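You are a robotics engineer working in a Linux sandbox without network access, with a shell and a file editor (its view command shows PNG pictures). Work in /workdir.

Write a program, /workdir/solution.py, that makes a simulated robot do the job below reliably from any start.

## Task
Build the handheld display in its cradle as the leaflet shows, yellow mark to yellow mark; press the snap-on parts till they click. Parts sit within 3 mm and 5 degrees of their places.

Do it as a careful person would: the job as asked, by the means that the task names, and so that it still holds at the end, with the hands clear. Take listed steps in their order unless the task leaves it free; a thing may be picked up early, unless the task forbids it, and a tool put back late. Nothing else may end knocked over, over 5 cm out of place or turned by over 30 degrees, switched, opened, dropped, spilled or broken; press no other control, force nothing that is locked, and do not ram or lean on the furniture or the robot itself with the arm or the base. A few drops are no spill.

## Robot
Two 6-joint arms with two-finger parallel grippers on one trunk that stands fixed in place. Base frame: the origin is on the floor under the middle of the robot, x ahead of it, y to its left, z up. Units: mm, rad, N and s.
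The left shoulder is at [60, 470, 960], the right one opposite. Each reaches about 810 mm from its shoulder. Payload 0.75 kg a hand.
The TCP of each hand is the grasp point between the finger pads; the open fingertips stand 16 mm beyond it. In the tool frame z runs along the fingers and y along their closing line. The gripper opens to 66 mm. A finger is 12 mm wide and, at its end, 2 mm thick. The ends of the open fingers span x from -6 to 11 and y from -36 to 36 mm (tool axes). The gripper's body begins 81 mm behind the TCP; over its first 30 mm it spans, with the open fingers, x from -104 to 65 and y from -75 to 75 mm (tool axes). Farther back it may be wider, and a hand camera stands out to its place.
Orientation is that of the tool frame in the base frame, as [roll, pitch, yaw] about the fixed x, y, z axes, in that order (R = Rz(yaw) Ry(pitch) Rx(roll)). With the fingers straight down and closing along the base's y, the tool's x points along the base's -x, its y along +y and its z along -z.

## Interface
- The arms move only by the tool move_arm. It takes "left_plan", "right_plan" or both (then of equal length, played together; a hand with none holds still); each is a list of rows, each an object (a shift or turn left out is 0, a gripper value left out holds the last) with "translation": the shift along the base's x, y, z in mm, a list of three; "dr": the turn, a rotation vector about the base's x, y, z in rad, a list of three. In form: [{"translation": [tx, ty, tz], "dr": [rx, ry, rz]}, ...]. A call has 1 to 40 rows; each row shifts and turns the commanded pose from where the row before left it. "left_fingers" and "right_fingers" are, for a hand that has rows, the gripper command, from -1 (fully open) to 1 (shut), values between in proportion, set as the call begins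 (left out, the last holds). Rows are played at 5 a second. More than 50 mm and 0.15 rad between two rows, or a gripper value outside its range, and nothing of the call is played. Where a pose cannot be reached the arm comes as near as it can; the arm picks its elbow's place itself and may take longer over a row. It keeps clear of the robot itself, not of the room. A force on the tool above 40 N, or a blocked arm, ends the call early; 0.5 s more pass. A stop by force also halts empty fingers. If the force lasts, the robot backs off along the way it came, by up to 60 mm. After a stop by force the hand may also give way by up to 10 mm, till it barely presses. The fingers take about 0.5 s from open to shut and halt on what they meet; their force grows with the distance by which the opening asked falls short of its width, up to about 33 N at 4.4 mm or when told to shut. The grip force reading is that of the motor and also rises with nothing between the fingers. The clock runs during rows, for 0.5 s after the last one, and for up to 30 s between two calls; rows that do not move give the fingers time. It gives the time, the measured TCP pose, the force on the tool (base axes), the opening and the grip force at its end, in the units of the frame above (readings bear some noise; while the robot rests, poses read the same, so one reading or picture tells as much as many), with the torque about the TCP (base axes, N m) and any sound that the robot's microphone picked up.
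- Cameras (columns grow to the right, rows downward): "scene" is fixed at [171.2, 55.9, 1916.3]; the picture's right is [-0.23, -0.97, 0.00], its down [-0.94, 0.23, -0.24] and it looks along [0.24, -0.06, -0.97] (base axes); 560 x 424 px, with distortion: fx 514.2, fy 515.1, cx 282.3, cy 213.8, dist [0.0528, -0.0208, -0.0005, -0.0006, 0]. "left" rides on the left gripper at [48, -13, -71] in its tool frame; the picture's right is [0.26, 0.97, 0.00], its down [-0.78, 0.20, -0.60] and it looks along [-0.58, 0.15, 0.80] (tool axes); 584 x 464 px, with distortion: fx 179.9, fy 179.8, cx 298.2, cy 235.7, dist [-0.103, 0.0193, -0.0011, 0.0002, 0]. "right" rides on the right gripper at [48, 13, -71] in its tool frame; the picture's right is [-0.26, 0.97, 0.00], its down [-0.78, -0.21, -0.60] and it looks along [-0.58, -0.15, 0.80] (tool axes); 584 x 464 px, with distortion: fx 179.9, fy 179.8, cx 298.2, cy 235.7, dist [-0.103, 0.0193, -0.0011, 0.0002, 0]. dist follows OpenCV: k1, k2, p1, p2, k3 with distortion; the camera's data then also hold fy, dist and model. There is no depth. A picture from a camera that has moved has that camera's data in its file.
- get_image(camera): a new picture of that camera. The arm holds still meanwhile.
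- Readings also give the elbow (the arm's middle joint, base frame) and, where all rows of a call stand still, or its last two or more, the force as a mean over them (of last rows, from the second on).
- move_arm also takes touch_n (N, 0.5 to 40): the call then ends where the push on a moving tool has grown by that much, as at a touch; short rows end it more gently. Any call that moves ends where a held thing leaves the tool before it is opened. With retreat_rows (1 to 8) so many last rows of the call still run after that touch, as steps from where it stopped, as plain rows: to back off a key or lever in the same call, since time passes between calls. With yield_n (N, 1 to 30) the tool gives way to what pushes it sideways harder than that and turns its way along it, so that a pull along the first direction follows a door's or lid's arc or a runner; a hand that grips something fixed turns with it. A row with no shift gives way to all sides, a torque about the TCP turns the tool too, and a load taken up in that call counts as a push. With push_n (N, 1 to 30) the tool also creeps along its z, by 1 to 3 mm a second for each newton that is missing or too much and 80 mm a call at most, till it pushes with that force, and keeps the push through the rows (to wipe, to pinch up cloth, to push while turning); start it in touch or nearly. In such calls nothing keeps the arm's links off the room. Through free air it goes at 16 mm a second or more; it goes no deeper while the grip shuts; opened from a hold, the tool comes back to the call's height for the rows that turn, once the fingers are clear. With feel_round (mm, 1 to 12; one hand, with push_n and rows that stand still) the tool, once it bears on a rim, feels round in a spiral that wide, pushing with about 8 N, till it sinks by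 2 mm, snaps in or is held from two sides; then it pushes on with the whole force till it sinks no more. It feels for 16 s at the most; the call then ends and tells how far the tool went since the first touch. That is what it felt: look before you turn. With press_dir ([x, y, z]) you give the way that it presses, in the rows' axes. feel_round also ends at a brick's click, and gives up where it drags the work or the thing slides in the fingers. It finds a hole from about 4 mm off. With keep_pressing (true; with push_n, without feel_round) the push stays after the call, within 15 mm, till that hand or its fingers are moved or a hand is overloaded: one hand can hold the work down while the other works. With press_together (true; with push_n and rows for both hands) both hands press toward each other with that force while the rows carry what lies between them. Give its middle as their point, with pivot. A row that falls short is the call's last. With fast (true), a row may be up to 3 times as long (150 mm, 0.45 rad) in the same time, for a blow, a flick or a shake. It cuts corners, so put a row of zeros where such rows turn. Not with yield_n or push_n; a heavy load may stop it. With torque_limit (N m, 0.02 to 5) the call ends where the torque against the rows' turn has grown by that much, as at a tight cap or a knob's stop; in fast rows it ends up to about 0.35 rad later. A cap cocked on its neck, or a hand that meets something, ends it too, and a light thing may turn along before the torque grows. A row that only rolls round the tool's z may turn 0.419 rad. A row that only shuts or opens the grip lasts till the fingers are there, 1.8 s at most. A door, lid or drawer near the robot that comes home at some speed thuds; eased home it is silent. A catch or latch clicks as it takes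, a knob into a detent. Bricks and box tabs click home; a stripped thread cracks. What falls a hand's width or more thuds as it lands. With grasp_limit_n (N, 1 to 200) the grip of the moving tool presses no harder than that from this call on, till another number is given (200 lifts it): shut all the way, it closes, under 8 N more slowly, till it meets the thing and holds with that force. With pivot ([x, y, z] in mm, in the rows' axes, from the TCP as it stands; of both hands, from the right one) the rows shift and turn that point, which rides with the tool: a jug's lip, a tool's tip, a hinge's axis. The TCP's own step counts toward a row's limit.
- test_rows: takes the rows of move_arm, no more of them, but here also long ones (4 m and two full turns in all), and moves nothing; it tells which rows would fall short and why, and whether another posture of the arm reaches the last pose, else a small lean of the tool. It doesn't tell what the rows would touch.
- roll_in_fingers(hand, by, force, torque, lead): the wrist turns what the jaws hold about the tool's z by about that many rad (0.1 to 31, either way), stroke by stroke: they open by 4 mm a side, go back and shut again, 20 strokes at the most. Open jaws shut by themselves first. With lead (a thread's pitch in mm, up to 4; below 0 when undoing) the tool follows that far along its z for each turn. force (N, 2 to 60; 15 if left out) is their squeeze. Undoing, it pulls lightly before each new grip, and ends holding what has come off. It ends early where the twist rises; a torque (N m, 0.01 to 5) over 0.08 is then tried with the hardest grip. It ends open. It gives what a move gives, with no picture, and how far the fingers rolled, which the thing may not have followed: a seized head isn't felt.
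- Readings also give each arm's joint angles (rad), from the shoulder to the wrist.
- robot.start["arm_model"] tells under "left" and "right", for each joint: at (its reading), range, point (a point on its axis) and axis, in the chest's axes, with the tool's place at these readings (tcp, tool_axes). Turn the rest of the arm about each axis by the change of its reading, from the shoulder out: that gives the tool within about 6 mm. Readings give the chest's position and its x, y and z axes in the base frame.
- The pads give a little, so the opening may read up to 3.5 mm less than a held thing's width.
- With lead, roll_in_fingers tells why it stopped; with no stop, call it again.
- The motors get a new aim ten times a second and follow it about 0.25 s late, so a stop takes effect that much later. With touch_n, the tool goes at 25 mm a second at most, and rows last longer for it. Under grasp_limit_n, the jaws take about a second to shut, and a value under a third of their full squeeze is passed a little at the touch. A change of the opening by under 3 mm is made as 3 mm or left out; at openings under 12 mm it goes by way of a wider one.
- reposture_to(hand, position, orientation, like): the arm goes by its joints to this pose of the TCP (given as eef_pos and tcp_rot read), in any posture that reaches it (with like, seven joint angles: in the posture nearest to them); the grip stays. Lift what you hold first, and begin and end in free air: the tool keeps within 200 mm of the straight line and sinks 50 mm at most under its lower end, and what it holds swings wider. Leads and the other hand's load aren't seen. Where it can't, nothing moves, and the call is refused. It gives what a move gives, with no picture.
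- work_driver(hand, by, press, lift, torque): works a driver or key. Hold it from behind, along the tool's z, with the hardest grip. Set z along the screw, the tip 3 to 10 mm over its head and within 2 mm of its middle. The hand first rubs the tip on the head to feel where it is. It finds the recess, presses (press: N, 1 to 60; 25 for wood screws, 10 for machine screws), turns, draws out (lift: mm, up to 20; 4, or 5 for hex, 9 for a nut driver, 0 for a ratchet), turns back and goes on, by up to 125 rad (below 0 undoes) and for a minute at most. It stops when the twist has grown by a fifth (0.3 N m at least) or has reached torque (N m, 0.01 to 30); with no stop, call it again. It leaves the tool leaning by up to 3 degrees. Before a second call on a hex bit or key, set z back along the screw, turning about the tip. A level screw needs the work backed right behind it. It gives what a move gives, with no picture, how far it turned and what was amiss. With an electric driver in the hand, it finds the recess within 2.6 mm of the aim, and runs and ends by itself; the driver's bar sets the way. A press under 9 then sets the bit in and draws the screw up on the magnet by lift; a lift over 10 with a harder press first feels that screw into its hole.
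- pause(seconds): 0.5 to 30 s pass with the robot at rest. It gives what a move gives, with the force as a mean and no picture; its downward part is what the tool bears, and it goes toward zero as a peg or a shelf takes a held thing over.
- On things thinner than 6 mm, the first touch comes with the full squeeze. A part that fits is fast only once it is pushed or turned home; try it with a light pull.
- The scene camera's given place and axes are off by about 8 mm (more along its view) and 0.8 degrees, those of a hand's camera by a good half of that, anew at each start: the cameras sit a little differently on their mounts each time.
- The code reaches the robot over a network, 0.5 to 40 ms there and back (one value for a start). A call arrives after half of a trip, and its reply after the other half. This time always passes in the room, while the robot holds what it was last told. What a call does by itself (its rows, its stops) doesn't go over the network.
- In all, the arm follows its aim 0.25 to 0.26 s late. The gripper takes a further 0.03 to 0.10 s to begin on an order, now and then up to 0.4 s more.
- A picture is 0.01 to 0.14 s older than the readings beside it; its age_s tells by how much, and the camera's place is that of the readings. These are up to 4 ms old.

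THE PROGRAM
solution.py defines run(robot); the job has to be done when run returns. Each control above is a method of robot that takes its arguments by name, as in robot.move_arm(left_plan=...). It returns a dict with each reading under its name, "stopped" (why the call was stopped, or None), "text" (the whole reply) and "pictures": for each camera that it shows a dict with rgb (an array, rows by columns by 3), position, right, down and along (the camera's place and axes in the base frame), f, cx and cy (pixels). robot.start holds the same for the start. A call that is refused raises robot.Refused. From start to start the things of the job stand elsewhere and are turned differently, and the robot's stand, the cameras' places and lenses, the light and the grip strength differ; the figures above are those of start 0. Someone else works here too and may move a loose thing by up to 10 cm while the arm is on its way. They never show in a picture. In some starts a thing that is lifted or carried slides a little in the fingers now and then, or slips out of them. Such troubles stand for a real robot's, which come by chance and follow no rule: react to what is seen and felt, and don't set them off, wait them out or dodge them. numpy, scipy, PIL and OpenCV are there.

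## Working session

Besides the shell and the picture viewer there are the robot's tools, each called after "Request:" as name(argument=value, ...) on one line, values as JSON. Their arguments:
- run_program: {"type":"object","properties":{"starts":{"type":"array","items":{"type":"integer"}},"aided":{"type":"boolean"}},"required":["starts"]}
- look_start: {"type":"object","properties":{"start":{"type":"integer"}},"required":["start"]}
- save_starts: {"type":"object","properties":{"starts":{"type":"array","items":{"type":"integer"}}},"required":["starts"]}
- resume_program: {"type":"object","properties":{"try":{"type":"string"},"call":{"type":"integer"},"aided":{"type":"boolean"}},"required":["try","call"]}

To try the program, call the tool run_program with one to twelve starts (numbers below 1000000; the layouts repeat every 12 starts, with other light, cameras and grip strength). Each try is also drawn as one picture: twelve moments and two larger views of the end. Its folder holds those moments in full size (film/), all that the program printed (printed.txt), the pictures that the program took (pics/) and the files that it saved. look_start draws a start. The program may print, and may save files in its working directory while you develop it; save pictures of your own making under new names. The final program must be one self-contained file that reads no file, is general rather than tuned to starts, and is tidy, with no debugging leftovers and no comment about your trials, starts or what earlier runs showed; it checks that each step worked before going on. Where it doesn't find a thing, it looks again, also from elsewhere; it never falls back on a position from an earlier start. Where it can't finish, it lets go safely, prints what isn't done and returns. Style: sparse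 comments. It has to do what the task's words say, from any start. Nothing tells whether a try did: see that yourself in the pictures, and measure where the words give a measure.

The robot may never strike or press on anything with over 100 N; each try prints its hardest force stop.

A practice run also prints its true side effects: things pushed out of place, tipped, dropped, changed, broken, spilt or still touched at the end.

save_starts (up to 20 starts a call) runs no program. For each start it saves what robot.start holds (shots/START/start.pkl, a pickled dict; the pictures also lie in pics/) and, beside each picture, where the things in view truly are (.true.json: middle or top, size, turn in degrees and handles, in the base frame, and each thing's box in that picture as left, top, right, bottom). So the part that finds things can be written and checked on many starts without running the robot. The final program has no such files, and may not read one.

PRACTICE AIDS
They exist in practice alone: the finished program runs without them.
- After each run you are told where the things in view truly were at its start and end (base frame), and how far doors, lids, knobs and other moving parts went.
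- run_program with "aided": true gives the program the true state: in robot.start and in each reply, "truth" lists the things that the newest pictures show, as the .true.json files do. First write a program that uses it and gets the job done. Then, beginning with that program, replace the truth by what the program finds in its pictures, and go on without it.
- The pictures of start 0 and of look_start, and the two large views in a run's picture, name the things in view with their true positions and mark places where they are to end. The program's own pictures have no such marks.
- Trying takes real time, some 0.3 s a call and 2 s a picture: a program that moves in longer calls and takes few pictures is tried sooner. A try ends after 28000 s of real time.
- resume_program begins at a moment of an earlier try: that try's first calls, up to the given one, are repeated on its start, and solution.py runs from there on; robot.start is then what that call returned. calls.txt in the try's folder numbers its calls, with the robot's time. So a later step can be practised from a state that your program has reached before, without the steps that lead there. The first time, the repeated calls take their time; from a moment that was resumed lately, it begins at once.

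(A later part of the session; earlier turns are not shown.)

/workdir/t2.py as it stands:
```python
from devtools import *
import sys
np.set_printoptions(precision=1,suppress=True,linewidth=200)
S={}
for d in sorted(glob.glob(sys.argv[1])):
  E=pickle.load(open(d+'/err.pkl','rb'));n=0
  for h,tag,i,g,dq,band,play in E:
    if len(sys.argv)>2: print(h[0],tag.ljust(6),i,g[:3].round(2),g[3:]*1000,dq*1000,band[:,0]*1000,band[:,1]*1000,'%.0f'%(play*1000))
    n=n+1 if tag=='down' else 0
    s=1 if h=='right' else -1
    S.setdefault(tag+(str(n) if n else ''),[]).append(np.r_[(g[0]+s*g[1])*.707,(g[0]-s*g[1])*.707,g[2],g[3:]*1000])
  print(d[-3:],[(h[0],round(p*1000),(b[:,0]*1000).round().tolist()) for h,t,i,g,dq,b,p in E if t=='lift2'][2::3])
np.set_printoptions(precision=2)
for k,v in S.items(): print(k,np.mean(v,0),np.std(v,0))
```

```bash
cd /workdir; python3 t2.py 'runs/014*' | sed 's/  */ /g'; python3 t2.py runs/014_start110 v | sed 's/  */ /g' | head -34
```

```text
108 [('l', 51, [0.0, 8.0, 4.0, -1.0, -1.0, -1.0]), ('r', 50, [0.0, 8.0, 9.0, -1.0, 4.0, 2.0])]
109 [('l', 50, [-0.0, 8.0, 9.0, -2.0, 3.0, 2.0]), ('r', 50, [1.0, 8.0, 5.0, 0.0, 3.0, -1.0])]
110 [('l', 54, [0.0, 5.0, 6.0, -2.0, -1.0, 1.0]), ('r', 52, [-1.0, 4.0, 12.0, -1.0, 8.0, 3.0])]
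111 [('l', 51, [-0.0, 11.0, 6.0, 1.0, -0.0, -0.0]), ('r', 48, [0.0, 9.0, 9.0, -1.0, 5.0, 3.0])]
up [ 1.03 0.07 2.05 -0.51 -1.63 0.26] [1.44 0.77 1.91 3.11 5.75 2.93]
over [-0.43 0.17 0.84 0.02 2.65 0.49] [1.02 0.83 1.52 4.15 3.4 4.03]
hover [ 1.32 -0.07 1.62 0.4 -2.41 -0.04] [0.82 0.52 0.92 4.41 2.15 3.29]
down1 [ 0.39 -0.04 0.52 -0.73 -0.22 -0.16] [0.66 0.59 1.07 3.25 2.86 2.78]
down2 [-0.22 -0.08 -0.65 -0.06 1.54 0.14] [0.7 0.53 1.66 3.57 3.73 1.99]
down3 [-0.24 -0.11 -0.42 -1.31 1.92 0.17] [0.98 0.37 1.24 3.19 3.99 2.15]
down4 [-0.73 -0.26 -1.05 0.85 3.42 0.03] [0.98 0.37 1.55 3.84 4.63 2.6 ]
down5 [-0.55 -0.13 -0.91 0.14 2.82 0.38] [1.12 0.42 1.7 3.99 5.04 2.6 ]
down6 [-0. 0.07 -0.2 -1.29 0.31 0.23] [1.23 0.4 1.82 3.87 4.53 2.57]
lift [-0.33 -0.1 -0.12 -0.7 3.73 -0.43] [1.39 0.37 2.84 5.6 6.11 2.88]
lift2 [ 0.55 0.18 1.1 1.4 -0.37 -0.29] [0.9 0.42 1.8 3.6 4.34 2.5 ]
l up 0 [-2.6 0.2 -1.9] [ 4.1 9.4 -1.6] [1.7 1.2 3.7 1.6 4.9 1.8] [-0.1 6.2 6.6 -1.1 -0.4 0.1] [-1. -1. 1. 1. 1. -1.] 47
l over 0 [-1.1 0.7 -0.5] [ 3.5 2.5 -6.4] [ 0.1 -0.6 1.9 0.2 4.8 -5.2] [-0. 6.1 7.4 -1.2 1.7 -0.5] [ 1. 1. -1. -1. 1. 1.] 47
l hover 0 [1.3 0.1 1.2] [ 2.8 -3.5 4.9] [ 0.3 1.1 -7.1 -7. 2.8 8.1] [-0.2 5.4 6.7 -1.7 0.9 -0.1] [-0.2 1. 1. 1. -1. -1. ] 47
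l down 0 [-0.1 -0.4 1. ] [-0. 0.7 1.5] [ 0.7 -0.2 -3.2 -0.8 2.9 3.7] [-0.1 4.7 6.4 -1.4 1.1 0.2] [-1. 1. 1. 1. -1. -1.] 47
l down 0 [-1.3 0.6 -3.5] [6.2 8.6 1.7] [ 0.5 7. -3.8 -0.9 6.2 5.1] [-0. 7. 7.8 -1.4 1.8 0.6] [-0.9 1. 1. 1. -1. -1. ] 47
l down 0 [ 0.2 -0.1 -0.2] [1.5 1.4 1.3] [ 0.1 3.1 -5.9 -1.5 4.1 3.4] [-0.1 7.2 7.7 -1.4 1.5 0.8] [-0.7 1. 1. 1. -1. -1. ] 47
l down 0 [0.4 0. 0.1] [ 1. -1.7 3.6] [ 0.5 -0.6 0.6 -3. -2.2 4.4] [-0.1 7.2 7.6 -1.5 1. 1.1] [-0.1 1. 1. 1. -1. -1. ] 47
l down 0 [0.5 0.1 0.7] [ 1.3 -2.7 1.2] [ 0.3 -1.1 -0.5 -3.5 -0.3 2.4] [-0.2 6.7 7.3 -1.8 0.9 1.1] [-0.6 1. 1. 1. -1. -1. ] 47
l down 0 [-0.1 0.6 -2.3] [ 3.8 -1.9 2.4] [ 0.8 0.5 5.6 -4.3 -6.2 2.2] [-0.2 8.3 7.9 -2.4 0.3 1.2] [-0.4 1. 1. 1. -1. -1. ] 47
l lift 0 [-0.9 0.5 -0.4] [ 3. 4.4 -2. ] [-0. 0.6 -0.8 0.2 5.9 -0.1] [-0.2 8.3 8.1 -2.4 0.6 1.2] [-1. -1. -0.7 -0.9 1. 1. ] 48
l lift2 0 [ 0.3 -0.2 -0.9] [ 4.2 -0.3 -2.2] [ 0.7 7. -12.1 -4.3 7.5 1.9] [-0.2 8.3 8.1 -2.5 0.5 1.1] [ 1. -1. -1. -1. 1. 1.] 50
l up 0 [ 1.3 -0.7 2.6] [-2.3 -2.7 0.3] [-0.4 -0.5 -7.6 -1.1 4. 2.6] [-0.2 8.3 7.8 -2.4 0.3 1.1] [-1. -1. 1. 1. -1. -1.] 50
l over 0 [-0.4 -0.5 2.2] [ 2.9 -1.8 -2.6] [ 1.9 -1.7 -5.2 -5.5 6.6 4. ] [-0.1 6.6 7.3 -2.2 1.3 1. ] [ 1. 1. -1. -1. 1. 1.] 50
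l hover 0 [ 0.4 -0.2 0.6] [-3.5 -2.5 3.2] [-0.2 -3.2 5.3 2.4 -6.8 -0.8] [-0.1 6.2 7. -2.1 0.8 1.2] [-1. 1. 1. 1. -1. -1.] 50
l down 0 [0.4 0.2 1.2] [-1.2 -5.5 -0.3] [ 0. -4.8 5.9 -0.9 -5.6 -2.9] [-0.2 5.3 6.8 -2.4 1. 0.9] [-0.1 1. 1. 1. -1. -1. ] 50
l down 0 [0.4 0.1 1.7] [-1. -5.1 0.2] [ 0.2 -5.4 5.1 -1.5 -4.4 -1.3] [-0.3 3.9 6.5 -2.6 1.3 0.7] [-0. 1. 1. 1. -1. -1.] 50
l down 0 [ 0.3 0.1 -0.3] [-0.8 -4.2 -0.6] [ 0.1 -1.5 4.4 0.1 -5.9 -3.8] [-0.3 4.2 6.5 -2.9 0.8 0.4] [-0.2 1. 1. 1. -1. -1. ] 50
l down 0 [-0. 0.2 0. ] [-0.1 -3.1 0.7] [ 0.4 -2.9 5.9 -0.5 -5.6 -1.4] [-0.4 4.1 6.6 -3.1 0.9 0.3] [-0.1 1. 1. 1. -1. -1. ] 50
l down 0 [-0. 0.2 -0.3] [-0.3 -4.4 -0.8] [ 0.4 -2.8 6.7 -0.2 -6.9 -4. ] [-0.4 4.2 6.7 -3.5 0.8 -0. ] [-0.4 1. 1. 1. -1. -1. ] 50
l down 0 [-0.1 0.4 -0.3] [-0.5 -4.6 -0.6] [ 0.3 -3.8 8.9 0.3 -8.1 -4.8] [-0.4 4.3 7. -3.9 0.9 -0.4] [-0.5 1. 1. 1. -1. -1. ] 50
l lift 0 [-0.8 -0.4 -1.4] [ 1.1 5.9 -4.3] [ 0.1 6.3 -8. 2.1 8.4 -1.2] [-0.4 4.3 7.1 -3.8 1. -0.4] [-0.3 -1. 0.1 -1. 1. 1. ] 52
l lift2 0 [ 0.1 0.4 -0.7] [ 3.4 0.8 -4.5] [-0.5 3.5 -5.8 -2.3 6.4 -1.9] [-0.4 4.3 7.1 -3.9 1. -0.5] [ 0.2 -1. -1. -1. 1. 1. ] 54
l up 0 [-0.1 -0.3 1.6] [-1.5 -1.9 2.6] [ 1.2 -3.5 1. -2.8 -1.2 5.5] [-0.4 4.3 7.1 -3.8 1.1 -0.5] [ 1. -1. 1. -1. -1. 1.] 52
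l over 0 [-1. -0.3 0.2] [2.1 4. 0.3] [ 1.3 0.3 -2.6 -0.5 6.3 3.3] [-0.2 3.9 7.3 -3.4 2. -0.2] [ 1. 1. -1. -1. 1. 1.] 52
l hover 0 [ 0.6 -0.8 0.2] [-0.4 -1.1 -3.6] [-0.3 2.8 -6. 1.9 2.7 -4.9] [-0.2 4.3 6.5 -3.4 0.8 -0.6] [-1. 1. 1. 1. -1. -1.] 52
l down 0 [ 0.1 -0.8 1.7] [-1.8 -0.5 0.1] [ 0.6 -1.3 -3.1 -0. 2.6 1.3] [-0.1 3.2 5.9 -3.2 0.6 -0.5] [ 1. 1. 0.3 1. -1. -1. ] 52
l down 0 [-1.6 1.2 -4.2] [5.3 8.2 4.3] [ 0.7 4.3 3.9 -0.6 0.6 6.1] [-0. 5.7 7.6 -2.8 1.9 0.1] [-0.8 1. 0.7 1. -1. -1. ] 52
l down 0 [-0.6 -0.1 -1.1] [-0.8 4.1 0.9] [-0. 2. -0.5 4.4 0.9 -1.1] [ 0.1 6.5 7.8 -2.4 1.9 0.4] [-0.8 1. -0.4 1. -1. -1. ] 52
l down 0 [-0.1 -0.1 0.2] [-0.9 1.7 1.2] [ 0. -0.1 -0.7 1.5 1.2 0.9] [ 0.1 6.4 7.8 -2.2 2. 0.6] [ 0. 1. -0.2 1. -1. -1. ] 52
l down 0 [ 0.7 -0.7 1. ] [-3.3 -1.9 1.5] [-0. -0. -2.3 0.4 -1.6 1.2] [ 0.1 6. 7. -2. 1. 0.7] [-0. 1. -0. 1. -1. -1.] 52
l down 0 [ 1.6 -1.5 2.6] [-8. -8.2 1.7] [ 0.2 -2.2 -1.2 -0.4 -8.2 0.8] [ 0.1 4.9 5.3 -1.9 -1.3 0.8] [ 0.1 1. 0.1 1. -1. -1. ] 52
l lift 0 [-0.8 0.9 -0.5] [4.6 5.4 0.8] [-0.3 -0.3 -0. -1.1 7.3 2.5] [ 0.1 4.9 5.5 -1.9 -0.9 0.8] [-0.3 -1. -0.6 -1. 1. 1. ] 52
l lift2 0 [-0.6 -0.1 -1.4] [ 5.5 8.5 -0.7] [-0. 6.1 -9.8 1.1 13.7 1.2] [ 0.1 4.9 5.6 -1.9 -0.9 0.8] [-0.4 -1. -1. -1. 1. 1. ] 54
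r up 0 [-0.2 -0.1 -1. ] [ 0.1 7.4 -0.5] [-1.4 4.8 -5. 3.8 6.5 0.5] [-0.3 5.4 9. -1.7 2.3 0.2] [-1. -1. 1. 1. 1. -1.] 48
```

```bash
cd /workdir && ls && wc -l src/*.py
```

```text
armfit.py
calib8.py
devlog.py
devtools.py
exp1.py
exp2.py
exp3.py
exp4.py
exp5.py
exp6.py
exp7.py
exp8.py
fing1.py
fing2.py
fing3.py
kin.py
lib.py
m_cover.py
m_rest.py
m_shell.py
mdl.py
pics
plot3.py
plot5.py
r1.py
r2.py
r3.py
r4.py
r5.py
runs
shots
solution.py
src
start0
t1.py
t2.py
t3.py
t4.py
t5.py
t6.py
t7.py
tmp
   77 src/a_head.py
   97 src/b_solids.py
  101 src/c_parts.py
  181 src/d_vision.py
   46 src/e_belief.py
  180 src/f_arm.py
  682 total
```

```bash
cd /workdir && cat src/a_head.py src/b_solids.py src/c_parts.py
```

```text
"""Assembles the handheld display in its cradle, guided by the two hand cameras."""
import cv2
import numpy as np
from numpy.lib.stride_tricks import sliding_window_view
from scipy.linalg import block_diag
from scipy.ndimage import gaussian_filter1d
from scipy.spatial import ConvexHull
from scipy.spatial.transform import Rotation

DEG = np.pi / 180
LEVER = np.array([1, 1, 1, 150, 150, 150])


# ---------------------------------------------------------------- poses (4 x 4, mm)

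def pose(p=(0, 0, 0), rot=None):
    T = np.eye(4)
    T[:3, 3] = p
    if rot is not None:
        T[:3, :3] = rot
    return T


def rotation(v):
    return cv2.Rodrigues(np.asarray(v, float))[0]


def twist(d):
    return pose(d[:3], rotation(d[3:]))


def untwist(T):
    return np.r_[T[:3, 3], Rotation.from_matrix(T[:3, :3]).as_rotvec()]


def gap(A, B):
    """The shift and the turn from A to B, in the base's axes."""
    return np.r_[B[:3, 3] - A[:3, 3], Rotation.from_matrix(B[:3, :3] @ A[:3, :3].T).as_rotvec()]


def inv(T):
    return pose(-T[:3, :3].T @ T[:3, 3], T[:3, :3].T)


def apply(T, pts):
    return np.asarray(pts, float) @ T[:3, :3].T + T[:3, 3]


def flat(x, y, z, yaw=0.0):
    return pose((x, y, z), rotation((0, 0, yaw)))


def leaning(heading, lean):
    """Tool axes with the camera's side towards `heading` and the fingers leaning that way by `lean`."""
    return rotation((0, 0, heading)) @ rotation((0, np.pi - lean, 0)) @ rotation((0, 0, np.pi))


def yaw_of(T):
    return np.arctan2(T[1, 0] - T[0, 1], T[0, 0] + T[1, 1])


def tilt_of(T):
    return np.arccos(np.clip(T[2, 2], -1, 1))


def shifted(T, d):
    return pose(T[:3, 3] + d, T[:3, :3])


def wrap(a, period=2 * np.pi):
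    return (a + period / 2) % period - period / 2


def norm(v):
    return np.linalg.norm(v, axis=-1)


# ---------------------------------------------------------------- solid models

class Solid:
    """A convex body, less the convex bodies in `cuts`."""

    def __init__(self, pts, colour=None, cuts=(), edges=True):
        self.pts, self.cuts, self.has_edges = np.asarray(pts, float), cuts, edges
        self.colour = None if colour is None else np.asarray(colour, float)
        hull = ConvexHull(self.pts)
        eq = hull.equations
        face = (np.abs((eq[:, None] - eq[None]) * [1, 1, 1, 0.02]).max(2) < 2e-3).argmax(1)
        self.planes = eq[np.unique(face)]
        self.centre = (self.pts.min(0) + self.pts.max(0)) / 2
        self.radius = norm(self.pts - self.centre).max()
        self.edges = sorted((*sorted(np.delete(tri, k)), eq[i, :3].tolist(), eq[j, :3].tolist())
                            for i, tri in enumerate(hull.simplices) for k, j in enumerate(hull.neighbors[i])
                            if face[i] < face[j])

    def span(self, origin, rays):
        """Where each ray enters and leaves, and the faces there."""
        slope = rays @ self.planes[:, :3].T
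        slope[slope == 0] = 1e-12
        t = -(self.planes[:, :3] @ origin + self.planes[:, 3]) / slope
        near, far = np.where(slope < 0, t, -np.inf), np.where(slope > 0, t, np.inf)
        i, j, k = near.argmax(1), far.argmin(1), np.arange(len(rays))
        return near[k, i], far[k, j], self.planes[i, :3], self.planes[j, :3]

    def hit(self, origin, rays):
        t, leave, normal, _ = self.span(origin, rays)
        colour = np.tile(self.colour, (len(rays), 1))
        spans = [cut.span(origin, rays) for cut in self.cuts]
        for _ in range(min(len(spans), 2)):
            for cut, (t0, t1, _, n1) in zip(self.cuts, spans):
                inside = (t0 <= t + 1e-6) & (t1 > t)
                t[inside], normal[inside] = t1[inside], -n1[inside]
                colour[inside] = self.colour if cut.colour is None else cut.colour
        return np.where((t < leave) & (t > 0), t, np.inf), normal, colour


class Shape:
    """Solids in one frame, with points along their edges."""

    def __init__(self, solids, step=2.5):
        self.solids, rows = solids, []
        for body in [b for s in solids for b in (s, *s.cuts) if b.has_edges]:
            for i, j, n0, n1 in body.edges:
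                a, d = body.pts[i], body.pts[j] - body.pts[i]
                count = max(1, int(norm(d) / step + 0.37))
                rows += [[*(a + d * (k + 0.5) / count), *(d / count), *n0, *n1] for k in range(count)]
        rows = np.array(rows).reshape(-1, 4, 3)
        self.pts, self.along, self.n0, self.n1 = rows.transpose(1, 0, 2)
        self.sharp = (self.n0 * self.n1).sum(1) < 0.8
        self.corners = np.vstack([s.pts for s in solids])
        self.low, self.high = self.corners.min(0), self.corners.max(0)


def loft(*layers):
    return [(x, y, z) for outline, z in layers for x, y in outline]


def rect(length, width, x=0.0, y=0.0, corner=0.0):
    a, b = length / 2, width / 2
    if not corner:
        return [(x + sx * a, y + sy * b) for sx in (-1, 1) for sy in (-1, 1)]
    return [(x + sx * (a - corner + corner * np.cos(t)), y + sy * (b - corner + corner * np.sin(t)))
            for sx in (-1, 1) for sy in (-1, 1) for t in np.linspace(0, np.pi / 2, 4)]


def disc(diameter, x=0.0, y=0.0):
    n = 12 if diameter < 10 else 20 if diameter < 25 else 32
    r = diameter / 2 / np.cos(0.8 * np.pi / n)
    return [(x + r * np.cos(t), y + r * np.sin(t)) for t in np.arange(n) * 2 * np.pi / n]


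def slab(outline, z0, z1, colour=None, cuts=(), edges=True):
    return Solid(loft((outline, z0), (outline, z1)), colour, cuts, edges)


def cast(scene, origin, rays):
    """Depth, shaded colour and index in `scene` (-1: the bench) along unit rays."""
    depth = np.where(rays[:, 2] < -1e-3, (BENCH_Z - origin[2]) / np.minimum(rays[:, 2], -1e-3), 1e6)
    colour, owner = np.tile(np.array(BENCH, float), (len(rays), 1)), np.full(len(rays), -1)
    for index, (shape, T) in enumerate(scene):
        o, local = apply(inv(T), origin), rays @ T[:3, :3]
        for solid in shape.solids:
            v = solid.centre - o
            reach = v @ v - solid.radius ** 2
            near = np.flatnonzero(local @ v > np.sqrt(reach)) if reach > 0 else np.arange(len(rays))
            if len(near):
                t, normal, albedo = solid.hit(o, local[near])
                first = t < depth[near]
                k = near[first]
                depth[k], owner[k] = t[first], index
                colour[k] = albedo[first] * (0.6 + 0.4 * np.maximum(normal[first] @ T[2, :3], 0))[:, None]
    return depth, colour, owner


# ---------------------------------------------------------------- the parts (x towards the yellow end, foot at z = 0)

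BENCH_Z = 740.0
BENCH, FOAM, PINK = (45, 135, 125), (68, 68, 73), (240, 170, 190)
WHITE, YELLOW, RED, BLACK = (245, 245, 240), (230, 200, 48), (235, 72, 70), (15, 15, 15)
SIDES = (-1, 1)
POSTS = [(60 * i, 15 * j) for i in SIDES for j in SIDES]


def guide(length, width, x, y, z0, z1, z2):
    """A white bar with a roof."""
    ridge = rect(length, 0.2, x, y) if length > width else rect(0.2, width, x, y)
    return Solid(loft((rect(length, width, x, y), z0), (rect(length, width, x, y), z1), (ridge, z2)), WHITE)


def cradle_shape():
    return Shape([slab(rect(196.4, 103.5), 0, 8.4, (180, 190, 195)), slab(rect(10, 40, 91.2), 8.4, 8.6, YELLOW),
                  *(guide(7, 43.5, 79.6 * i, 0, 8.4, 13.8, 18.8) for i in SIDES),
                  *(guide(27, 7, 57 * i, 33.15 * j, 8.4, 13.8, 18.8) for i in SIDES for j in SIDES),
                  *(slab(disc(8.3, 90.5 * i, 44.3 * j), 8.4, 8.7, (110, 115, 120)) for i in SIDES for j in SIDES)])


def shell_shape():
    grey, dark = (105, 113, 122), (70, 76, 85)
    return Shape([
        slab(rect(150, 57.7, corner=4), 0.5, 12.8, grey, [slab(rect(144.4, 52, corner=1.5), 3.1, 12.81)]),
        slab(disc(35, 30.2), 3.1, 6.5, (95, 105, 115), [slab(disc(29.4, 30.2), 3.09, 6.51, dark)]),
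        slab(rect(6.2, 24.3, 2.2), 3.1, 3.2, RED), slab(rect(3, 24, 74), 8, 14.4, YELLOW),
        *(Solid(loft((disc(4.7, *p), 3.1), (disc(4.7, *p), 21.5), (disc(3, *p), 24)), (105, 90, 25)) for p in POSTS),
        *(slab(rect(2.3, 18, x), 3.1, 5.3, grey) for x in (7, -46.8)),
        *(slab(rect(10, 2.3, x, 18.9 * j), 3.1, 5.3, grey) for x in (0, -40) for j in SIDES),
        *(slab(rect(1.7, 44.5, 71.5 * i), 3.1, 15.2, dark) for i in SIDES),
        *(slab(rect(23.7, 1.7, 58 * i, 25.1 * j), 3.1, 15.2, dark) for i in SIDES for j in SIDES)])


def board_shape():
    steel = (185, 190, 190)
    keys = [body for y in (-16, 0, 16) for body in (
        slab(rect(8, 8, 27, y), 1.6, 7.5, steel), slab(disc(6.6, 27, y), 7.5, 19.7, (45, 45, 48)),
        slab(disc(4.5, 27, y), 19.7, 24.4, WHITE))]
    return Shape([
        slab(rect(137, 46), 0, 1.6, (50, 160, 90), [slab(disc(5.6, *p), -0.01, 1.61) for p in POSTS]),
        *(guide(2.7, 16, x, 0, 1.6, 4, 6.2) for x in (-50.3, 10.3)),
        *(guide(12, 2.7, x, 17.5 * j, 1.6, 4, 6.2) for x in (-40, 0) for j in SIDES),
        slab(rect(14, 14, -30), 1.6, 1.7, (75, 75, 80)), *keys, slab(rect(14, 12, 54), 1.6, 9.3, steel),
        slab(disc(8.5, 54), 9.3, 19.2, (110, 140, 130)), slab(disc(4.4, 54), 19.2, 28.6, (150, 160, 160))])


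def frame_shape():
    notches = [slab(rect(21.4, 6.72, 0, 19.65 * j), 3.19, 11.81) for j in SIDES]
    return Shape([slab(rect(68, 46), 3.2, 11.8, WHITE, [slab(rect(59.2, 41.2), 5.5, 11.81), *notches]),
                  slab(rect(56, 31), 0, 3.2, WHITE)])


def bezel_shape():
    return Shape([slab(rect(72.4, 50.4), 4, 5, (135, 150, 155), [slab(rect(54, 35), 3.99, 5.01)]),
                  slab(rect(72.4, 50.4), 0, 4, (80, 85, 90), [slab(rect(70, 48), -0.01, 4.01)])])


def cover_shape():
    holes = [disc(11.6, 54), rect(54, 35, -20), *(disc(9.6, 27, y) for y in (-16, 0, 16))]
    return Shape([slab(rect(150, 58), 0, 22, (240, 165, 70), [
        *(slab(hole, 19.9, 22.01) for hole in holes), slab(rect(145, 53), -0.01, 20, (90, 60, 30), edges=False)])])


def finger_shape(side):
    def across(x, z):
        return [(x, side * (-0.1 + (16 - z) * 0.0918), z), (x, side * (1.94 + (16 - z) * 0.405), z)]

    wedge = [p for x, z in ((4.3, 16), (-5.4, 16), (16.1, -40), (14, -50), (-28.2, -50)) for p in across(x, z)]
    knuckle = [(x, side * y, z) for x, z in disc(18.3, 14.6, -49.8) for y in (6.5, 24.9 - (z + 49.8) / 10)]
    heel = [(x, side * y, z) for y in (6.5, 25)
            for x, z in ((-28.2, -50), (-29.6, -54.5), (-27, -57), (-21, -58.8), (14, -58.8), (14, -50))]
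    root = [(x, side * y, z) for x in (-22, 14) for y in (6.7, 26) for z in (-55, -85)]
    return Shape([Solid(wedge, BLACK), Solid(knuckle, BLACK), Solid(heel, BLACK, edges=False),
                  Solid(root, BLACK, edges=False)], 1.5)


def cap_shape(colour):
    return Shape([slab(disc(12.8), 0, 12, colour)], 1.5)


SHAPES = {
    "cradle": cradle_shape(),
    "shell": shell_shape(),
    "speaker": Shape([slab(disc(27.7), 0, 9.9, (120, 150, 150)), slab(disc(25), 9.9, 10, (60, 62, 66))]),
    "battery": Shape([slab(rect(44, 33.5, -2.8), 0, 9.8, (60, 120, 230)), slab(rect(5.6, 33.5, 22), 0, 9.8, RED)]),
    "spacer": Shape([slab(disc(12), 0, 13, WHITE, [slab(disc(5.5), -0.01, 13.01, (110, 110, 110))])], 1.5),
    "board": board_shape(),
    "frame": frame_shape(),
    "light guide": Shape([slab(rect(58, 40), 0, 3, (190, 230, 245))]),
    "diffuser": Shape([slab(rect(58, 40), 0, 1, WHITE)]),
    "screen": Shape([slab(rect(58, 40), 0, 2, (25, 28, 32)), slab(rect(4.2, 28.4, -26.9), 2, 2.2, (215, 160, 50))]),
    "bezel": bezel_shape(),
    "cover": cover_shape(),
    "red cap": cap_shape(RED),
    "yellow cap": cap_shape(YELLOW),
    "green cap": cap_shape((60, 190, 100)),
    "knob": Shape([slab(disc(21.5), 0, 15.9, (35, 37, 42)), slab(disc(21.4), 15.9, 16, (52, 54, 60))], 1.5),
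}
FINGERS = [finger_shape(side) for side in SIDES]
```

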